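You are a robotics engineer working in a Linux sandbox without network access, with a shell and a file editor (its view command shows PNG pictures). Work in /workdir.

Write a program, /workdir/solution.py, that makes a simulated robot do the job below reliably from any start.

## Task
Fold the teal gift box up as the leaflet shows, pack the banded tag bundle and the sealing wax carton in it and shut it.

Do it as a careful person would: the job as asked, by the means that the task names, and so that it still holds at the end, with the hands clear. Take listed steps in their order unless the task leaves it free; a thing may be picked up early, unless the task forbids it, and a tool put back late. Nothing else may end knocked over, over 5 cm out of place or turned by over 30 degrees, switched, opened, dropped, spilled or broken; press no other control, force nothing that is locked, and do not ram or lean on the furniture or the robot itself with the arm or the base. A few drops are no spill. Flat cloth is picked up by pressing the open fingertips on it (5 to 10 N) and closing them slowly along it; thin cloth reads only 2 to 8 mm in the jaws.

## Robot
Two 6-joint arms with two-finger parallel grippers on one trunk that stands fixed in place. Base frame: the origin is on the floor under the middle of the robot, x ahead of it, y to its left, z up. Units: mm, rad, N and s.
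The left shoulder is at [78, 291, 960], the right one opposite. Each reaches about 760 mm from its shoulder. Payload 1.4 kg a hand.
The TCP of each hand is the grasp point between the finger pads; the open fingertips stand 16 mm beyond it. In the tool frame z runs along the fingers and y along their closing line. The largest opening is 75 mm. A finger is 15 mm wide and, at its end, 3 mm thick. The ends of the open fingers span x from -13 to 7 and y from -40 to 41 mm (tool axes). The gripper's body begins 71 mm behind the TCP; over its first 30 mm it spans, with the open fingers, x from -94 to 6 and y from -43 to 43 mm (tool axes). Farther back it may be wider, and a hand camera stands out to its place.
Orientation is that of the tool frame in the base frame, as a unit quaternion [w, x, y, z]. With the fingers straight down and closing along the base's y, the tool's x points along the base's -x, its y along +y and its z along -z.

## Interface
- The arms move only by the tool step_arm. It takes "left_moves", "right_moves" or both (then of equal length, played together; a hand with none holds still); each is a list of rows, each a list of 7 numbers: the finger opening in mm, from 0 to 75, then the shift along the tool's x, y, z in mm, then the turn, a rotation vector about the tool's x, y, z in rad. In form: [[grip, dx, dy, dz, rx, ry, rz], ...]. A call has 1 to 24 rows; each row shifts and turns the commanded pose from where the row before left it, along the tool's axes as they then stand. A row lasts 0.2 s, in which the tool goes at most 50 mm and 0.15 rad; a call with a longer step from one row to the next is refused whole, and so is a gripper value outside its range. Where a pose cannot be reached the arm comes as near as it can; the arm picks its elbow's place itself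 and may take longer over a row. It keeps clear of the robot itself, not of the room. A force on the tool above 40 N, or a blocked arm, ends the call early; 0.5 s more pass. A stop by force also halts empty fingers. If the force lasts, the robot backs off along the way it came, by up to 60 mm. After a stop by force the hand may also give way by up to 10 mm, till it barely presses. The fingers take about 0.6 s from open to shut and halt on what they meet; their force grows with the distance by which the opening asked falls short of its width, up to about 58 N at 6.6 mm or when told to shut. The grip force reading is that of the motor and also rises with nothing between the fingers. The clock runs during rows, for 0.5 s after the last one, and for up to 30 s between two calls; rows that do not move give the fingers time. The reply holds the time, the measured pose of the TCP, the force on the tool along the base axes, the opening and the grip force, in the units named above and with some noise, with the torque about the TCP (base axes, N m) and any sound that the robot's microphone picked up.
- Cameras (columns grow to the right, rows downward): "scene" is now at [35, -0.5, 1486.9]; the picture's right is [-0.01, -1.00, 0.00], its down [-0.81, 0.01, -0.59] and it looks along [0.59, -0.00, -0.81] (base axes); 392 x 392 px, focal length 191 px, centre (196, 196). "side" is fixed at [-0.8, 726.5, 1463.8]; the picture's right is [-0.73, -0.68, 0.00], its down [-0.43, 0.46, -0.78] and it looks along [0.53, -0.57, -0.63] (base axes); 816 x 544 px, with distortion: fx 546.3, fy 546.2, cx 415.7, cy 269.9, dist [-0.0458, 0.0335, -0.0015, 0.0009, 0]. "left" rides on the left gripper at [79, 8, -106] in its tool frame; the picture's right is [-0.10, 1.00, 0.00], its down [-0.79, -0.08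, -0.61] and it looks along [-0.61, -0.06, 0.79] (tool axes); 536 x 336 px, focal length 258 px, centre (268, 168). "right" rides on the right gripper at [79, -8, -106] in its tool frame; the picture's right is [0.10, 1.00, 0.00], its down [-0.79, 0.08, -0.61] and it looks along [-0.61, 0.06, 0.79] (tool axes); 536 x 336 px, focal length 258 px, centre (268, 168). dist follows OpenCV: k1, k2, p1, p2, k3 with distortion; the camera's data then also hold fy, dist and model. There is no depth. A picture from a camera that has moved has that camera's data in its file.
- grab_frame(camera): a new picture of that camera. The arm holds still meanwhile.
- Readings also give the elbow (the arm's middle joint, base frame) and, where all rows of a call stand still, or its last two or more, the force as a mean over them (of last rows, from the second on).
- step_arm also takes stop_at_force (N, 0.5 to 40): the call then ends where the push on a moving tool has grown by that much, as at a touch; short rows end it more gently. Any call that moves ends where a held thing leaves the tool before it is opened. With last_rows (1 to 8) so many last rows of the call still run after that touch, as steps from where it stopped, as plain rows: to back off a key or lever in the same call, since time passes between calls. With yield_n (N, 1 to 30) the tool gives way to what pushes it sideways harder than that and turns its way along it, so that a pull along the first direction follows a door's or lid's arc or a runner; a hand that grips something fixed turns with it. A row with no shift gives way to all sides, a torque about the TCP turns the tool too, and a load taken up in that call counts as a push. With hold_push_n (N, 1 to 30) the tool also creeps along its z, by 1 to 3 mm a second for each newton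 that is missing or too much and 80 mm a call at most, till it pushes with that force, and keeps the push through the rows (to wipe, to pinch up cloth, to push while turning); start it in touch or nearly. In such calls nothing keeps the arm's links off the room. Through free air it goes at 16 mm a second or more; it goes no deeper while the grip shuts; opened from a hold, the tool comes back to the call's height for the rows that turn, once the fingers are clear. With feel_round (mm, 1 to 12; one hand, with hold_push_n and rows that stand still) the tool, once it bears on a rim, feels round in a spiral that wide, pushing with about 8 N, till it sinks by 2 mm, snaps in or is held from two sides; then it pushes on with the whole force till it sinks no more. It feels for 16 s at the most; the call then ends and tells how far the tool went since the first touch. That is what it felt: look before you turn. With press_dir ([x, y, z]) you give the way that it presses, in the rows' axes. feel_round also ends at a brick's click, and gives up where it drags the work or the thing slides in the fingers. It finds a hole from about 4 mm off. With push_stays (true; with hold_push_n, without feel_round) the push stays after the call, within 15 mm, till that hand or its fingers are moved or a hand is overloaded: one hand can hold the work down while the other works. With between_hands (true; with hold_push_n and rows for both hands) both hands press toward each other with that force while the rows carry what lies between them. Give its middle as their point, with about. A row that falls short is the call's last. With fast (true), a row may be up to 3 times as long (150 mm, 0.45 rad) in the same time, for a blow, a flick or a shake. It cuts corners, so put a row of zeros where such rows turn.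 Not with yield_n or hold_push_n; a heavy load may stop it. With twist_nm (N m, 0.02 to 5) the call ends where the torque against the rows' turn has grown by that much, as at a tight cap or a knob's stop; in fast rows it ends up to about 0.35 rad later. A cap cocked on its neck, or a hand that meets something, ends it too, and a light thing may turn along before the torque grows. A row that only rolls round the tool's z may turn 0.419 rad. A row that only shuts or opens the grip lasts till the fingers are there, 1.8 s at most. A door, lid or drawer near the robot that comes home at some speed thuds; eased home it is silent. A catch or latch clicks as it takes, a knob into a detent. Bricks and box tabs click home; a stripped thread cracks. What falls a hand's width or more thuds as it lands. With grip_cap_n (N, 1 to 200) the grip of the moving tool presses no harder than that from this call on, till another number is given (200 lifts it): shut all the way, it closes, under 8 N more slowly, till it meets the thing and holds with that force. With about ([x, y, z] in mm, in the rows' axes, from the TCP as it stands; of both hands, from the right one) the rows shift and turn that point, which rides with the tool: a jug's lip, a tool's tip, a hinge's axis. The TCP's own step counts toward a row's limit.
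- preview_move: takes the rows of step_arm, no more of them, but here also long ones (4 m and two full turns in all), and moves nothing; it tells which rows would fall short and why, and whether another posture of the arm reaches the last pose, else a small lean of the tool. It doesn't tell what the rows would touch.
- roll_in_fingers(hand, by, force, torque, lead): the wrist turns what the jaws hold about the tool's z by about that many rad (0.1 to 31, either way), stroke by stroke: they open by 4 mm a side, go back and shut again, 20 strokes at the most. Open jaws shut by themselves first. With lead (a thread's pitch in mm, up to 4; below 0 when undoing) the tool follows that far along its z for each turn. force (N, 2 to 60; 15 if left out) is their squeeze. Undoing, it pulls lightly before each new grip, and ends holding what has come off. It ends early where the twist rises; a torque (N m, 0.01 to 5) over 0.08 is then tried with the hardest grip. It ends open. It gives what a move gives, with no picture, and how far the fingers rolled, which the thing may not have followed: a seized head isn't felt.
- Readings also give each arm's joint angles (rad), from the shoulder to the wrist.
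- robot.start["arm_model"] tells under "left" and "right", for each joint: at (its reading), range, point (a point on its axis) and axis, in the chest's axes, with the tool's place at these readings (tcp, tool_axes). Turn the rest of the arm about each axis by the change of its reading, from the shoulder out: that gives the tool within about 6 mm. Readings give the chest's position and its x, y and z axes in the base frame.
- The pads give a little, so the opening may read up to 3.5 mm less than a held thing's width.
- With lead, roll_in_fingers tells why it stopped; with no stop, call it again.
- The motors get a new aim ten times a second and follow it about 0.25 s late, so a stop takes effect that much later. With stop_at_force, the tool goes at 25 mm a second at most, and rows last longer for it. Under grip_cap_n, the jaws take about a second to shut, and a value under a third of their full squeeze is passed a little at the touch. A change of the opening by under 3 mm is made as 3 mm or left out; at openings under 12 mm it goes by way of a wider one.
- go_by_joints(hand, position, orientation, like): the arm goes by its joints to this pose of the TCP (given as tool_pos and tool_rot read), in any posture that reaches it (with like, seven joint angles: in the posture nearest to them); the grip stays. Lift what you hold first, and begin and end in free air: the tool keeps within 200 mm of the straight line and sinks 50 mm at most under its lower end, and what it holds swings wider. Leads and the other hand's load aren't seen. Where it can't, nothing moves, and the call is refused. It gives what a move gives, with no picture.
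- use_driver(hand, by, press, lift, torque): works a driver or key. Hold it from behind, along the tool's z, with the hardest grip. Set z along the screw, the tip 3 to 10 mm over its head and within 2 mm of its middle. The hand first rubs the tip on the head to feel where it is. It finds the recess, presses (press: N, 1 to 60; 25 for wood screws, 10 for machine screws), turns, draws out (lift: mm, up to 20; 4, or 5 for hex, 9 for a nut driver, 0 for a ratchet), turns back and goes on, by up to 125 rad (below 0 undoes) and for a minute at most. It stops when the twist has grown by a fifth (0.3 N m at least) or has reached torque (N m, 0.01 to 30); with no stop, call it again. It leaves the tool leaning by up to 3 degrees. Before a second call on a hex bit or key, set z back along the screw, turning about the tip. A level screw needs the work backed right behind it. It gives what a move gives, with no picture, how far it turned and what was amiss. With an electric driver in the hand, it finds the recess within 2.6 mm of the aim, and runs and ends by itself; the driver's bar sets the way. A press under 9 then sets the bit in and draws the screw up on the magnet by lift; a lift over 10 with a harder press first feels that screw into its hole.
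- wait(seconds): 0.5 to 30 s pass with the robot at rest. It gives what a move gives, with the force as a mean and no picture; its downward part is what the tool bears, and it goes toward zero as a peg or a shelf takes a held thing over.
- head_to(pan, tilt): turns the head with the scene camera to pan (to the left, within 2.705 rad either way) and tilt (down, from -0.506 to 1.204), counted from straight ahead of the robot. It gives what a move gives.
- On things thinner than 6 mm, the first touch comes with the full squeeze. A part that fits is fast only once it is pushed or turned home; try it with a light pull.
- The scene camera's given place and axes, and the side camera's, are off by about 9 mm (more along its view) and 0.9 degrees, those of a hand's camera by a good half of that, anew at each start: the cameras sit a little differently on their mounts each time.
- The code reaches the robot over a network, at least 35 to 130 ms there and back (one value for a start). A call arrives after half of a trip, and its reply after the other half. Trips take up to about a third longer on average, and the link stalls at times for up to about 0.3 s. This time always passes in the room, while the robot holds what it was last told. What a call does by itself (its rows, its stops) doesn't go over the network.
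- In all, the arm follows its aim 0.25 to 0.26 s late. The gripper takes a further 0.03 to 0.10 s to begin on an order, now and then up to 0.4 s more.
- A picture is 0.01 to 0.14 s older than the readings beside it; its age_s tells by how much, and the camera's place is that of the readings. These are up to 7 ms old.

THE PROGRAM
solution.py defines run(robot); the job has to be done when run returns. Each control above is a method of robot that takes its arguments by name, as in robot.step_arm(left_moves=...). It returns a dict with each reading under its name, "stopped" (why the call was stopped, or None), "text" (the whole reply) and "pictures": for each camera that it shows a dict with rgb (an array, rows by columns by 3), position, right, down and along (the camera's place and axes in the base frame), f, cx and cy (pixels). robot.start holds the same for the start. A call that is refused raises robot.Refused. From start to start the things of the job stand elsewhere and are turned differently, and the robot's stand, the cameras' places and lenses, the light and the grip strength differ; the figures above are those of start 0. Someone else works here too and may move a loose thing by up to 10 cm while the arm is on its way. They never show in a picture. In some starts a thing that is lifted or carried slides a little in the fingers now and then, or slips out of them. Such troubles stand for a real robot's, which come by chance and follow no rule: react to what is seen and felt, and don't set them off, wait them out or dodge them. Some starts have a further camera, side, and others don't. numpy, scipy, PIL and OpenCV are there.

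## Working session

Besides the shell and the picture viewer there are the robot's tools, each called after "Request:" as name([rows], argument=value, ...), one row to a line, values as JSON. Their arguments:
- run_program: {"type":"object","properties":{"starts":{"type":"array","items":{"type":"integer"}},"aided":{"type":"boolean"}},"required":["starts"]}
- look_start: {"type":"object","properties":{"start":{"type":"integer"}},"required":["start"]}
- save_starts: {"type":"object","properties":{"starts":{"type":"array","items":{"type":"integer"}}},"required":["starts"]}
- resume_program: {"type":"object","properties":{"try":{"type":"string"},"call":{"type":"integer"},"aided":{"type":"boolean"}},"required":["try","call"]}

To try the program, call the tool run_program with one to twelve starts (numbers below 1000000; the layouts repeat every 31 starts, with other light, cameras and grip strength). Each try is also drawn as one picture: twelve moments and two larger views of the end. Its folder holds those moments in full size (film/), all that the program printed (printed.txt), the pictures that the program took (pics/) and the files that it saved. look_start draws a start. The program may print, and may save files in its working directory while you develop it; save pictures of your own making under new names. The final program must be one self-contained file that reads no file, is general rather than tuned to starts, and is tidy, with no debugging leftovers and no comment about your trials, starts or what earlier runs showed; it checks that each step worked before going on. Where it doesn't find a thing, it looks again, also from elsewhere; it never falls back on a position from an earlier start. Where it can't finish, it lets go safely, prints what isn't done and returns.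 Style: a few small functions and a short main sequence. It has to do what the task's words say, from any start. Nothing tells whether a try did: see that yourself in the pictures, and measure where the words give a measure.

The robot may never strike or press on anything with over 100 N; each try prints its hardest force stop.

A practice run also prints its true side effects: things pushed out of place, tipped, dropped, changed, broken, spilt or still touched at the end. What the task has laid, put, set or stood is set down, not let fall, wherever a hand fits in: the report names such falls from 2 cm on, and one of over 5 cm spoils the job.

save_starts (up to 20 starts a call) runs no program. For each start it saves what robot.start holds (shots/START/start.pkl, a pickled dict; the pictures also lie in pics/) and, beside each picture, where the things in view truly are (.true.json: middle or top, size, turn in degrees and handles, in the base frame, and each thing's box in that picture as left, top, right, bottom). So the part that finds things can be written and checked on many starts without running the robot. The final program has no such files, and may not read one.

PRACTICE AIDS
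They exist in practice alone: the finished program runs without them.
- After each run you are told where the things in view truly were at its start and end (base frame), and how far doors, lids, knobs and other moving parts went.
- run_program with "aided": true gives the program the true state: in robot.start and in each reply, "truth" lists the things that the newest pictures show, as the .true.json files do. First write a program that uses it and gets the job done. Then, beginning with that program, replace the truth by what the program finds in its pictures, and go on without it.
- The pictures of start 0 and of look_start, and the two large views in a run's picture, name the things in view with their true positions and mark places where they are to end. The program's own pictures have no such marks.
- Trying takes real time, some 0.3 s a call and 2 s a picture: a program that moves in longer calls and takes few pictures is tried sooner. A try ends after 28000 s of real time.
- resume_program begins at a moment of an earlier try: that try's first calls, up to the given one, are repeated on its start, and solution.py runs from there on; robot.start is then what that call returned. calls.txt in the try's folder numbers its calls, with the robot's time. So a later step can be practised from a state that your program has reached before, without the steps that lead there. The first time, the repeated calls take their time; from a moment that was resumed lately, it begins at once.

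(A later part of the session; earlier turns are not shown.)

```bash
cd /workdir; cat dev/rsim.py; cat dev/res.py | head -80; cat /tmp/r7.py
```

```text
"""quasi-static batch simulation of the roll (dev only). x inward, z up from the front hinge axis, u lateral."""
import numpy as np,sys
exec(open('/workdir/src/a_geo.py').read())
D=np.pi/180
PL=[(413,133,0),(360,170,0),(420,120,-15),(380,150,20),(450,110,5),(400,190,-10)]
def tool_of(place,x,z,tilt,w,pitch):
    B=flat_pose(*place)@flat_pose(0,-86.6,90,0); R=hand_axes(0,tilt,0,pitch); pt=vec(0,-w/2,TIP)
    return B@pose(vec(x,0,z+1.4)-R@pt,R),pt,B
def best_pitch(place,W):
    return max(range(-40,41,10),key=lambda p:min(min(joint_room(backward(RIGHT,tool_of(place,*w[:4],p)[0])) for w in W),.14)-.002*abs(p))
def scen(n,seed=0,splits=((30,30),),**kw):
    r=np.random.default_rng(seed); S={}
    sp=np.array(splits,float)[np.arange(n)%len(splits)]; S['split']=np.arange(n)%len(splits)
    S['t0'],S['i0']=(sp+r.normal(0,2.5,(n,2))).T; S['vt']=sp[:,0]<10; S['vi']=sp[:,1]<10
    S['f0']=r.uniform(42,54,n); S['s0']=r.uniform(78,81,n); S['e0']=r.uniform(72,84,n)
    S['mu']=r.uniform(.35,.45,n); S['muf']=r.uniform(.85,1.3,n); S['k']=r.uniform(.8,1.2,(n,7))*r.uniform(.9,1.1,(n,1))
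    S['dx']=r.normal(0,2.5,n); S['dz']=r.normal(0,2.5,n); S['dth']=r.normal(0,1,n)*D; S['st']=r.uniform(.7,1.4,(n,6)); S['pl']=r.integers(0,len(PL),n)
    S['held']=np.ones(n,bool); S['bias']=r.normal(0,.4,(n,6))*STICTION
    S['gain']=np.ones(n); S['sn']=np.full(n,81.); S['cf']=np.full(n,1e-3); S['cc']=np.full(n,1e-3); S['kb']=np.full(n,50.); S['k4']=np.full(n,1e7); S['kv']=np.full(n,4.); S['yv']=np.full(n,17.)
    for k,v in kw.items(): S[k]=S[k]*0+v
    return S
def simulate(W,S,dt=.04,trace=False):
    """W rows: x,z,tilt,w,Fx,Fz,cap,duration"""
    W=np.array(W,float); n=len(S['mu']); W=W if W.ndim==3 else np.repeat(W[None],n,0)
    ts=np.r_[0,np.cumsum(W[0,1:,7])]; T=np.arange(0,ts[-1]+.3,dt); rowsT=np.arange(0,T[-1]+.4,.2)
    M=np.array([np.interp(rowsT,ts,e) for e in np.eye(len(ts))]).T; W=W.copy(); W0=W.copy()
    pit=S['pit']; B=(flat_pose(*S['place'].T)@flat_pose(0,-86.6,90,0))[:,None]
    def ip(A):
        k=T/.2; i=k.astype(int); f=(k-i).reshape(-1,*[1]*(A.ndim-2)); return A[:,i]*(1-f)+A[:,i+1]*f
    def commands():
        path=M@W[...,:7]
        R=spin(path[...,2]*D,(0,-1,0))@hand_axes(0)@spin(pit*D,(0,1,0))[:,None]; pt=np.stack([0*path[...,3],-path[...,3]/2,0*path[...,3]+TIP],-1)
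        Tt=B@pose(np.stack([path[...,0],0*path[...,0],path[...,1]+1.4],-1)-(R@pt[...,None])[...,0],R); qs=backward(RIGHT,Tt); slack=np.zeros_like(qs)
        for k in range(1,len(rowsT)): slack[:,k]=np.clip(slack[:,k-1]+(qs[:,k]-qs[:,k-1])/.002,-1,1)
        F=turned(B,np.stack([path[...,4],0*path[...,4],path[...,5]],-1))*S['gain'][:,None,None]; cs=pushing(RIGHT,qs,pt,F)-qs+STICTION*slack+S['bias'][:,None]
        pl,ln,_=chain(RIGHT,qs); vv=np.cross(ln,apply(Tt,FINGERTIPS)[...,None,:]-pl)@B[...,:3,:3]; js=np.stack([vv[...,0],vv[...,2],-(ln@B[...,:3,1:2])[...,0]],-2)
        return ip(qs),ip(cs),ip(js),ip(path)
    QW,QC,JJ,P=commands(); P0=P.copy(); fb={int(round(t/dt)):j for j,t in enumerate(ts) if W.shape[2]>8 and W[:,j,8:].any()}
    # dofs: f t i sA eA sB eB | dq6 | w
    q=np.zeros((n,16)); q[:,:7]=np.c_[S['f0'],S['t0'],S['i0'],np.where(S['held'],89,81),S['e0'],S['s0'],S['e0']]*D; q[:,13]=P[:,0,3]
    K=vec(6.4,3.1,3.1,5.7,1.3,5.7,1.3)*S['k']/D; band=vec(5,6,6,8.5,8,8.5,8)*D; fr=K*band
    rest=q[:,:7]-band; rest[:,[3,5]]=(S['sn'][:,None]-8.5)*D; q[:,5]+=(S['sn']-81)*D; virgin=np.c_[S['vt'],S['vi']]; rest[:,1:3][virgin]=0
    KP=STIFFNESS*1000; fj=KP*STICTION*S['st']; v=np.zeros((n,16)); out=[]; ar=np.arange(n)
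    KN=60.; L=vec(51,6.7,47.7); lam=None
    for k in range(len(T)):
        if k in fb:
            j=fb[k]; W[:,j+1:,:2]-=(W[:,j,8:10]*np.clip(out[-1][:,12:14],-15,15))[:,None]; QW,QC,JJ,P=commands()
        x,z,tilt,w,_,_,cap=P[:,k].T; J3=JJ[:,k]; qdot=(QW[:,k]-QW[:,max(k-1,0)])/dt
        def centre(p): p=p.T; return np.c_[p[0]+p[3]/2*cos(p[2]),p[1]+p[3]/2*sin(p[2]),p[2]*D]
        hw=centre(P[:,max(k-1,0)]); hv=(centre(P[:,k])-hw)/dt
        h=hw+np.c_[S['dx'],S['dz'],S['dth']]+(J3@q[:,7:13,None])[...,0]; hr=h-np.c_[S['dx'],S['dz'],S['dth']]; h=h+J3[:,:,3]*q[:,14:15]; h[:,0]+=q[:,15]
        ang=np.cumsum(q[:,:3],1); d=np.stack([-np.cos(ang),np.sin(ang)],-1); H=np.concatenate([np.zeros((n,1,2)),np.cumsum(d*L[:,None],1)],1)
        def chainJ(p,j):       # velocity (x,z) of a point on panel j
            J=np.zeros((n,2,16))
            for m in range(j+1): r=p-H[:,m]; J[:,0,m]=r[:,1]; J[:,1,m]=-r[:,0]
            return J
        jaw=np.c_[np.cos(h[:,2]),np.sin(h[:,2])]; up=np.c_[-jaw[:,1],jaw[:,0]]
        def handJ(p,s):
            r=p-h[:,:2]; J=np.zeros((n,2,16)); J[:,0,7:13]=J3[:,0]-r[:,1:]*J3[:,2]; J[:,1,7:13]=J3[:,1]+r[:,:1]*J3[:,2]; J[:,:,13]=s*jaw/2; J[:,:,14]=J[:,:,10]; J[:,0,15]=1
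            return J,hv[:,:2]+hv[:,2:]*np.c_[-r[:,1],r[:,0]]
        C=[]
        def near(p,j):
            a=np.clip(((p-H[:,j])*d[:,j]).sum(1),0,L[j]); c=H[:,j]+a[:,None]*d[:,j]; e=p-c; r=norm(e,axis=1)+1e-9; return c,e/r[:,None],r
        def add(gap_,nn,J2,v0,mu,Ju=None):
            cr=S['cf'] if mu is S['muf'] else S['cc']
            tt=np.c_[-nn[:,1],nn[:,0]]; R=np.stack([nn,tt],1)
            C.append((gap_,np.concatenate([R@J2,np.zeros((n,1,16)) if Ju is None else Ju[:,None]],1),np.c_[(R@v0[...,None])[...,0],np.zeros(n)],mu,cr))
        for b in(3,5):
            s,e=q[:,b],q[:,b+1]; rad=np.c_[np.cos(s),0*s,np.sin(s)]; inn=np.c_[-np.sin(s),0*s,np.cos(s)]; X=vec(0,1,0)   # (u out,x,z)
            al=-np.cos(e)[:,None]*X+np.sin(e)[:,None]*inn; no=np.sin(e)[:,None]*X+np.cos(e)[:,None]*inn
            for (a,l,o),js in(((49.3,37.7,1.4),(1,2)),((49.3,37.7,-1.4),(0,1,2)),((39.5,58,-1.4),(0,)),((4,58,-1.4),(0,)),((8,58,1.4),(2,)),((39.5,58,1.4),(2,))):
                p3=a*rad+l*al+o*no+3.3*X; Je=np.zeros((n,3,16)); Je[:,0,b]=-p3[:,2]; Je[:,2,b]=p3[:,0]; Je[:,:,b+1]=l*no-o*al
                for j in js:
                    c,nn,r=near(p3[:,1:],j); inw=np.c_[d[:,j,1],-d[:,j,0]]; sg=np.where(((nn*inw).sum(1)<-.99)&(r<4),-1,1)
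                    add(sg*r-1.4,nn*sg[:,None],Je[:,1:]-chainJ(c,j),np.zeros((n,2)),S['mu'],Je[:,0])
        for s in(-1,1):
            tip=h[:,:2]+s*jaw*(q[:,13:14]/2+1.)+up*1.
            for j in range(3):
                c,nn,r=near(tip,j); Jh,v0=handJ(c,s); add(r-2.4,nn,Jh-chainJ(c,j),v0,S['muf'])
                p=H[:,j+1]; a=((p-tip)*up).sum(1); g=((tip-p)*jaw).sum(1)*s-2.4
                Jh,v0=handJ(p,s); add(np.where((a>0)&(g>-2.5),g,9),s*jaw,Jh-chainJ(p,j),v0,S['muf'])
        E=H[:,2]+51.6*d[:,2]; slot=(E[:,0]<7.6); Z=np.zeros((n,2)); one=np.ones((n,1))
        add(np.where(slot|(E[:,1]<.6),E[:,1]+.5,E[:,1]-1.4),one*vec(0,1),chainJ(E,2),Z,S['mu'])
        add(np.where(E[:,1]<1.1,7.6-E[:,0],9),one*vec(-1,0),chainJ(E,2),Z,S['mu'])
        G=np.stack([c[0] for c in C],1); J=np.stack([c[1] for c in C],1); V0=np.stack([c[2] for c in C],1); MU=np.stack([c[3] for c in C],1); CR=np.stack([c[4] for c in C],1)
        act=np.argsort(G,1)[:,:12]; G,J,V0,MU,CR=(A_[ar[:,None],act] for A_ in(G,J,V0,MU,CR))
        Kh=K.copy(); Kh[:,1:3]=np.where(virgin,K[:,1:3]*S['kv'][:,None],K[:,1:3])
        Q=np.zeros((n,16)); Kd=np.zeros((n,16)); Q[:,:7]=-Kh*(q[:,:7]-rest); Kd[:,:7]=Kh
        Q[:,7:13]=KP*(QC[:,k]-q[:,7:13]); Kd[:,7:13]=KP; Kd[:,14]=S['k4']; Kd[:,15]=S['kb']; Q[:,14:]=-Kd[:,14:]*q[:,14:]
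        def stop(i,lim,kk,on):
            on=on&(q[:,i]+v[:,i]*dt>lim); Q[:,i]-=on*kk*(q[:,i]-lim); Kd[:,i]+=on*kk
        stop(0,90.5*D,3e4,(q[:,3]>86*D)|(q[:,5]>86*D)); stop(3,92*D,2e4,True); stop(5,92*D,2e4,True); stop(1,135*D,1e4,True); stop(2,135*D,1e4,True)
        Q[:,3]-=S['held']*5e3*(q[:,3]-90*D); Kd[:,3]+=S['held']*5e3
        fw=8.8*(w-q[:,13]); Q[:,13]=np.clip(fw,-cap,60)/1.; Kd[:,13]=np.where(fw>-cap,8.8,0)
        damp=np.r_[K[0]*.04,KP*.05,.15,1e3,.02]*np.ones((n,1))
        for it in range(9):
            vc=(J@v[:,None,:,None])[...,0]+V0; g=G+vc[...,0]*dt; N=np.maximum(-g,0)*KN
            lam=N if it==0 else .5*(lam+N)
            on=(g<0)|(lam>.02)&(g<.02); ct=np.minimum(MU*lam/np.maximum(np.hypot(vc[...,1],vc[...,2]),.15),1/CR)
            Wt=np.stack([on*KN*dt,ct,ct],-1); rhs=np.stack([on*KN*-G,0*G,0*G],-1)-Wt*V0
            Jf=J.reshape(n,-1,16); A=(Jf*Wt.reshape(n,-1,1)).swapaxes(1,2)@Jf; b=Q+(rhs.reshape(n,1,-1)@Jf)[:,0]
            dg=damp+Kd*dt; dg[:,:7]+=fr/np.maximum(abs(v[:,:7]),.004); cj=fj/np.maximum(abs(v[:,7:13]+qdot),.001); dg[:,7:13]+=cj; b[:,7:13]-=cj*qdot
            A[:,range(16),range(16)]+=dg; v=np.linalg.solve(A,b[...,None])[...,0]
        q=q+v*dt; q[:,13]=np.maximum(q[:,13],0)
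        virgin=virgin&(abs(q[:,1:3]-rest[:,1:3])<S['yv'][:,None]*D)
        grow=np.maximum(.5*q[:,:7]-rest,0)*dt/1.5; grow[:,1:3][virgin]=0; rest=rest+grow
        o=h[:,:2]-jaw*q[:,13:14]/2
        out.append(np.c_[q[:,:7]/D,o,h[:,2]/D,q[:,13],-Q[:,13],hr[:,:2]-np.c_[np.cos(hr[:,2]),np.sin(hr[:,2])]*q[:,13:14]/2-P0[:,k,:2]])
    return T,np.array(out),ts
def good(o): e=o[-1]; return (e[:,0]>84)&(e[:,1]+e[:,2]>168)&(e[:,4]<97)&(e[:,6]<97)&(e[:,1]>50)
def show(T,o,ts,k):
    for t in list(ts)+[T[-1]]:
        r=o[min(np.searchsorted(T,t),len(T)-1),k]; print(f'{t:4.1f} f{r[0]:3.0f} t{r[1]:3.0f} i{r[2]:3.0f} sA{r[3]:3.0f} eA{r[4]:4.0f} sB{r[5]:3.0f} eB{r[6]:4.0f} o({r[7]:.0f},{r[8]:.0f}) th{r[9]:.0f} w{r[10]:.0f} G{r[11]:.0f}')
def report(W,S,splits):
    T,o,ts=simulate(W,S); g=good(o); e=o[-1]
    lock=~g&(e[:,5]<87.5)&(e[:,6]<100); esc=~g&((e[:,4]>=100)|(e[:,6]>=100))
    print(' | '.join(f'{sp} {g[S["split"]==k].mean():.2f} L{lock[S["split"]==k].mean():.1f} E{esc[S["split"]==k].mean():.1f}' for k,sp in enumerate(splits)),f'all {g.mean():.2f}',flush=True); return T,o,ts
def behind(a,r): return -r*cos(a)-1.4*sin(a),r*sin(a)-1.4*cos(a)

def tips(f,total,r,rho,share=.45):
    t=total*share; A=51*vec(-cos(f),sin(f)); B=A+6.7*vec(-cos(f+t),sin(f+t)); a=f+total
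    return vec(*behind(f,r)),B+rho*vec(-cos(a),sin(a))+1.4*vec(-sin(a),-cos(a))
def four(f,total,r,rho,tang,rad,dur,cap=32,f0=44,maxtilt=68):
    o,i=tips(f,total,r,rho); d=i-o; tilt=np.degrees(np.arctan2(d[1],d[0])); m=(o+i)/2; u=m/norm(m); F=(6.4*(f-f0)+30)/norm(m)*tang
    return (*o,min(tilt,maxtilt),min(norm(d),75),F*u[1]-rad*u[0],-F*u[0]-rad*u[1],cap,dur)
import os; os.environ['OMP_NUM_THREADS']=os.environ['OPENBLAS_NUM_THREADS']='1'
import sys,time,pickle; sys.path.insert(0,'/workdir/dev'); from rsim import *
np.set_printoptions(precision=1,suppress=True,linewidth=170)
sp=((22,76),(76,20),(50,42),(57,32),(37,60),(80,6),(7,85))
PP=np.array([(395,92,-13,0),(383,118,5,-10),(393,160,4,-20),(500,118,15,-30),(422,205,5,-40),(415,148,-2,-20),(455,123,33,-30),(398,150,-7,-20),(360,120,10,0),(440,90,0,-10)],float)
def wide(n,seed,**kw):
    S=scen(n,seed,sp); r=np.random.default_rng(seed+1); ln=lambda m,s:m*np.exp(s*r.normal(size=n))
    S['f0']=r.uniform(43,52,n); S['e0']=r.uniform(75,84,n); S['s0']=r.uniform(79,81,n); S['place']=PP[(k:=r.integers(0,len(PP),n)),:3]; S['pit']=PP[k,3]
    S['mu']=ln(.45,.14); S['muf']=ln(.97,.2); S['cf']=ln(2,1); S['cc']=ln(.2,.8); S['kb']=ln(1.4,.5); S['k4']=ln(1e5,.3); S['kv']=ln(3,.2); S['yv']=ln(16.5,.15)
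    S['k']=np.stack([ln(m,.13) for m in(.36,2.15,2.15,1,1,1,1)],1)*ln(1,.08)[:,None]; S['st']*=1.1; S['dx']=r.normal(-.5,3,n); S['dz']=r.normal(1.5,3,n); S['gain']=ln(1.05,.12)
    kw={**{k:float(v) for k,v in (a.split('=') for a in sys.argv if '=' in a)},**kw}
    if 'e0' in kw: S['e0']+=kw.pop('e0')-80
    for k,v in kw.items(): S[k]=S[k]*0+v
    return S
def reward(o,W):
    e=o[-1]; tot=e[:,1]+e[:,2]; c=lambda x:np.clip(x,0,1); ears=(np.maximum(e[:,4],e[:,6])<97)
    return good(o)+.3*c((e[:,1]-35)/30)*(tot>150)+.4*c((tot-110)/65)*ears+.2*ears+.2*c((e[:,5]-80)/8)*ears-.02*np.maximum(abs(W[:,:,4])-7,0).sum(1)-.02*np.maximum(-W[:,:,5]-10,0).sum(1)-.02*np.maximum(o[:,:,8].max(0)-42,0)
def expand(L,pauses):
    """L (...,K,8): x z tilt w in down gx gz"""
    x,z,t,w,i,d,gx,gz=np.moveaxis(L,(-1,-2),(0,1)); o=0*x[0]; R=[(x[0]-20,z[0]+2,t[0],o+75,o,o,o+32,o,o,o)]; K=len(x)
    for k in range(K):
        R.append((x[k],z[k],t[k],w[k],i[k],-d[k],o+(32 if k<K-3 else 58),o+.6,o,o))
        if k in pauses: R.append((*R[-1][:7],o+.6,gx[k],gz[k]))
    return np.moveaxis(np.array(R),(0,1),(-2,-1))
if __name__=='__main__':
    name=sys.argv[1]; L,pauses,top=pickle.load(open(f'/tmp/es_{name}.pkl','rb')); L=np.array(L,float); r=np.random.default_rng(int(time.time())); K=len(L); t0=time.time()
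    sig=np.zeros((K,8)); sig[:,:6]=(2,2,3,2.5,1,1); sig[-4:,3]=0; sig[-4:,0]=0; sig[-3:,2]=1.5; sig[0,3:6]=0; sig[list(pauses),6:]=.15*(L[list(pauses),6:].any())
    sm=np.exp(-.5*((np.arange(K)[:,None]-np.arange(K))/.8)**2); sm/=norm(sm,axis=1)[:,None]; m=0; g=0
    while time.time()-t0<float(sys.argv[2]):
        n=140; S=wide(n,r.integers(1e9)); S={k:np.concatenate([v,v]) for k,v in S.items()}; E=sm@r.normal(size=(n,K,8)); Ls=L+np.concatenate([E,-E])*sig
        Ls[...,3]=np.clip(Ls[...,3],0,75); Ls[...,2]=np.minimum(Ls[...,2],top+3); Ws=expand(Ls,pauses)
        T,o,ts=simulate(Ws,S,.06); R=np.nan_to_num(reward(o,Ws)); gr=((R[:n]-R[n:])[:,None,None]*E).mean(0)/2; m=.6*m+gr
        L=L+1.3*m*sig; L[:,3]=np.clip(L[:,3],0,75); L[:,2]=np.minimum(L[:,2],top); g+=1
        if g%8==1: print(g,round(R.mean(),2),round(good(o).mean(),2),end='; ',flush=True)
        pickle.dump((L,pauses,top),open(f'/tmp/es_{name}.pkl','wb'))
    print(); print(L); report(expand(L,pauses),wide(350,1),sp)
import sys; sys.argv=['x']; sys.path.insert(0,'/workdir/dev'); from res import *
ns={}; s=open('/workdir/src/h_front.py').read(); exec(s[s.index('ROLL = '):s.index('def front_move')],ns)
L=np.array([(*r,.4,.55) for leg in ns['ROLL'] for r in leg],float); report(expand(L,(2,4,6,8,11)),wide(350,1),sp)
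```

```bash
cd /workdir; cat src/a_geo.py | sed -n 1,198p | grep -n "def \|^[A-Z_]* =" ; sed -n '/^def hand_axes/,/^def /p;/^def leaning/,/^def /p;/^def hand_balls/,/^def /p' src/a_geo.py; cat runs/053_start9/log.txt | cut -c1-170 | tail -62; cat dev/ed.py
```

```text
17:HANDS = (LEFT, RIGHT)
18:OTHER = {LEFT: RIGHT, RIGHT: LEFT}
19:TABLE = 750.
28:def vec(*a):
32:def rot(v):
36:def rotvec(R):
40:def sin(a):
44:def cos(a):
48:def spin(angles, axis):
54:def pose(p=(0, 0, 0), R=np.eye(3)):
60:def nudge(six):
64:def flat_pose(x, y, yaw, z=TABLE):
68:def apply(T, points):
75:def leaning(lean, toward):
80:def hand_axes(closing, lean=0, toward=0, pitch=0):
88:TIP = 16.
89:FINGERTIPS = (0, 0, TIP)
90:STICTION = vec(4, 10, 8, 6, 6, 5) / 1000        # rad by which each joint trails its aim
91:STIFFNESS = vec(80, 80, 80, 10, 10, 10)         # N m per rad
92:LOW = vec(-2.583, -1.536, .035, -1.536, .035, -2.059)
93:HIGH = vec(3.019, 2.059, 3.054, 1.536, 3.107, 2.059)
94:SIDE = {LEFT: 1, RIGHT: -1}
95:SHOULDER = {h: vec(60, 300 * SIDE[h], 960) for h in HANDS}
96:LINKS = np.array([(20, 0, 0), (0, 0, 264), (-60, 0, 245), (0, 0, 73.9), (0, 0, 0), (44, 0, 166.4)])
99:def chain(hand, q):
111:def forward(hand, q):
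115:def backward(hand, T):
130:def joint_room(q):
135:def turned(T, vectors):
139:def pushing(hand, q, point, force):
146:def weight_torques(hand, q):
156:def hand_balls(opening, coarse=False):
168:def with_radii(points, radii):
172:def moved(T, balls):
176:def arm_balls(hand, q, opening, coarse=True):
187:def gap(a, b):
193:def body_room(hand, balls):
def leaning(lean, toward):
    """The turn that swings downward fingers by `lean` toward the heading `toward`."""
    return rot(np.radians(lean) * vec(sin(toward), -cos(toward), 0))


def hand_axes(closing, lean=0, toward=0, pitch=0):
def hand_axes(closing, lean=0, toward=0, pitch=0):
    """Fingers down with the tool's y along the heading `closing`, pitched about that line, then leant."""
    down = rot((0, 0, np.radians(closing - 90))) @ np.diag([-1., 1, -1])
    return leaning(lean, toward) @ down @ rot((0, np.radians(pitch), 0))


# ---------------------------------------------------------------- the arms

TIP = 16.
FINGERTIPS = (0, 0, TIP)
STICTION = vec(4, 10, 8, 6, 6, 5) / 1000        # rad by which each joint trails its aim
STIFFNESS = vec(80, 80, 80, 10, 10, 10)         # N m per rad
LOW = vec(-2.583, -1.536, .035, -1.536, .035, -2.059)
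HIGH = vec(3.019, 2.059, 3.054, 1.536, 3.107, 2.059)
SIDE = {LEFT: 1, RIGHT: -1}
SHOULDER = {h: vec(60, 300 * SIDE[h], 960) for h in HANDS}
LINKS = np.array([(20, 0, 0), (0, 0, 264), (-60, 0, 245), (0, 0, 73.9), (0, 0, 0), (44, 0, 166.4)])


def chain(hand, q):
def hand_balls(opening, coarse=False):
    """Balls (x, y, z, radius) in the tool's frame that fill the hand and its camera."""
    balls = [(x, y, -86, 17) for x in (-79, -56, -33, -10) for y in (-28, 0, 28)] + [(x, y, -79, 8) for x in (-86, -2) for y in (-35, 35)]
    balls += [(-44, 0, z, 33) for z in (-115, -140, -166)] + [(x, 0, -115, 9) for x in range(0, 80, 15)] + [(88, 0, -117, 22)]
    slices = ((14, -7, 3), (8, -12, 4), (0, -18, 5), (-10, -25, 7), (-22, -33, 10), (-35, -42, 16), (-48, -52, 20), (-62, -60, 20))
    for z, rear, thick in slices[::2] if coarse else slices:
        r = thick / 2 + .5
        for x, side in product(np.linspace(rear + r, 7.5 - r, 2 if coarse else max(2, int((7 - rear) / max(thick, 6)) + 1)), (-1, 1)):
            balls.append((x, side * (opening + thick) / 2, z, r))
    return np.array(balls, float)


def with_radii(points, radii):
== fold flap
402 763s MARK fold flap=61 nfe=90 fw=94 nw=92 inner=90 top=89 front=89 near=89 fbe=86 nbe=89 ffe=90 far=90
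== fold far wing
402 763s MARK fold 
== fold near wing
402 763s MARK fold 
== fold far wing
402 763s MARK fold 
== fold_ears
402 763s MARK fold_ears 
== shut
== lift_lid
  > lift_move l pi-10 fl0 s0.12 c0.02 pair0.09
  > pinch_move r si1 al-20 pi20 fl1 ti0 s0.08 c0.04 pair0.00
406 770s look l 111/168 d[-3 2 -0] E[-7 3 -0]  | 
408 775s   r above+down e[-5 1 -2] g40/0   
409 778s   r grip e[-5 -0 -4] g2/33   box[327 -9 -4] bundle[331 -40 761 -5] carton[334 26 761 -5]
410 779s   r hold e[-7 -0 -6] g2/34   
411 779s look l 78/102 d[6 0 0]   | 
413 780s   l above+down e[-2 -3 -2] g36/0   
414 784s   l grip e[-4 -4 -4] g2/29   
416 792s   l swing+free e[-2 -3 0] g40/0  h[-0 1 0] back=20
418 794s look l 105/115 d[0 -1 -0]   | 
418 794s MARK lift_lid 
== lower_lid
  > sweep_move l pi0 fl0 s0.14 c0.00 pair0.12
  > backstop r fl1 le45 to0 s0.12 c0.02 pair0.00
422 802s look l 105/129 d[-1 0 -1]   | 
425 806s   r above+down+hold e[-2 0 -2] g66/0   
426 806s look l 84/108 d[1 0 -0]   | 
428 812s   l above+near+swing e[-3 -5 0] g0/42  h[1 -1 -1] lid=7 back=90 fbe=90
430 816s   l enter+hold e[-4 17 -14] g0/41  h[-1 -10 -7] lid=5 fbe=92 nbe=93 box[325 -21 -5] bundle[329 -53 761 -6] carton[333 14 761 -5]
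431 819s   l out e[-1 -2 -2] g0/41   lid=2 back=53 box[326 -16 -5] bundle[329 -48 761 -5] carton[333 19 761 -5]
432 820s MARK lower_lid nbe=90
435 826s look s 156/167 d[-2 -8 -6] E[-6 2 1]  | lid=-0 back=39 fbe=86
436 826s look s 157/169 d[-0 0 -0] E[-6 2 1] W flap:68/61 | 
== lift_lid
436 826s MARK lift_lid 
== lower_lid
  > sweep_move l pi0 fl0 s-0.14 c0.28 pair-0.09
  > backstop r fl1 le45 to0 s0.12 c0.02 pair0.00
439 832s look l 29/29 d[1 0 -0] E[-6 2 1] W flap:68/61 | 
442 837s   r above+down+hold e[0 1 -1] g66/0   
443 837s look l 23/23 d[-0 -0 -0] E[-6 2 1] W flap:68/61 | 
445 842s   l above+near+swing e[-6 -5 1] g0/41  h[1 0 -1] lid=10 back=90 fbe=90
447 846s   l enter+hold e[-3 7 -5] g0/41  h[-1 -6 -5] lid=42 nbe=92 box[326 -25 -5] bundle[329 -57 761 -6] carton[333 11 761 -5]
448 848s MARK lower_lid 
  > tuck_move r fl0 pi0 to0 s0.11 c0.00 pair0.11
451 851s look r 92/106 d[-2 8 1]  W fbe:85/91 | 
453 853s   l hold e[-6 7 -6] g0/41   lid=44 box[325 -32 -5] bundle[328 -63 761 -6] carton[333 4 761 -6]
455 854s look r 105/114 d[1 5 -0] E[-5 7 0] W fbe:85/91 | 
457 856s   l hold e[-4 10 -8] g0/41   lid=52
459 857s look r 73/79 d[1 2 -1] E[-6 5 -0] W fbe:85/91 | 
461 860s   r above+push e[-2 -2 -1] g0/42  h[0 -3 -3] flap=83 lid=62 nbe=90
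462 861s   r last e[-2 -4 -2] g0/42 F5.0 h[0 -1 -3] flap=85 lid=67 back=87
463 862s   r last e[-2 -4 -3] g0/41 F5.4 h[0 -1 -3] 
464 863s   r last e[-2 -4 -4] g0/42 F5.8 h[-0 -1 -4] lid=68
467 869s   r over+home e[-0 1 0] g0/41  h[-1 -2 6] flap=24 lid=87 back=91
472 878s look s 171/209 d[-15 -3 -0] E[-5 3 -0]  | flap=47 lid=50 back=53 fbe=87
472 878s MARK shut 
def edit(p,*pairs):
    p='/workdir/src/'+p; s=open(p).read()
    for a,b in pairs:
        if isinstance(a,tuple):
            i=s.index(a[0]); j=s.index(a[1],i) if a[1] else len(s); s=s[:i]+b+s[j:]
        else:
            assert s.count(a)==1,(a,s.count(a)); s=s.replace(a,b)
    open(p,'w').write(s)
```

```bash
cd /workdir; ls runs/053_start9 | tr '\n' ' '; echo; ls runs/048*/ | tr '\n' ' '; cat dev/sheet.py; python3 dev/sheet.py a 4 1 runs/053_start9/fit472.jpg runs/053_start9/fit459.jpg runs/053_start9/d4[3-7]*.jpg
```

```text
calls.txt d413_l_down.jpg d425_r_hold.jpg d428_l_swing.jpg d430_l_hold.jpg d442_r_hold.jpg d445_l_swing.jpg d447_l_hold.jpg d453_l_hold.jpg d457_l_hold.jpg d461_r_push.jpg d467_r_home.jpg film film.png fit406.jpg fit411.jpg fit418.jpg fit422.jpg fit426.jpg fit435.jpg fit436.jpg fit439.jpg fit443.jpg fit451.jpg fit455.jpg fit459.jpg fit472.jpg log.pkl log.txt look406.pkl look411.pkl look418.pkl look422.pkl look426.pkl look435.pkl look436.pkl look439.pkl look443.pkl look451.pkl look455.pkl look459.pkl look472.pkl pics printed.txt solution.py state402.pkl state418.pkl state432.pkl state436.pkl state448.pkl state472.pkl 
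calls.txt film film.png log.pkl pics printed.txt solution.py state513.pkl state518.pkl state521.pkl state525.pkl state531.pkl #!/usr/bin/env python3
"""sheet.py out cols scale files..."""
import sys,cv2,numpy as np,os
out,cols,sc=sys.argv[1],int(sys.argv[2]),float(sys.argv[3])
ims=[]
for f in sys.argv[4:]:
    im=cv2.imread(f); k=sc*536/im.shape[1]
    im=cv2.resize(im,None,fx=k,fy=k,interpolation=cv2.INTER_CUBIC if k>1 else cv2.INTER_AREA)
    cv2.putText(im,os.path.basename(f)[:-4],(3,14),0,.5,(0,0,255),1); ims.append(im)
H=max(i.shape[0] for i in ims);W=max(i.shape[1] for i in ims)
ims=[np.pad(i,((0,H-i.shape[0]),(0,W-i.shape[1]),(0,0))) for i in ims]
while len(ims)%cols: ims.append(ims[0]*0)
cv2.imwrite('/workdir/v/'+out+'.png',np.vstack([np.hstack(ims[i:i+cols]) for i in range(0,len(ims),cols)]))
```

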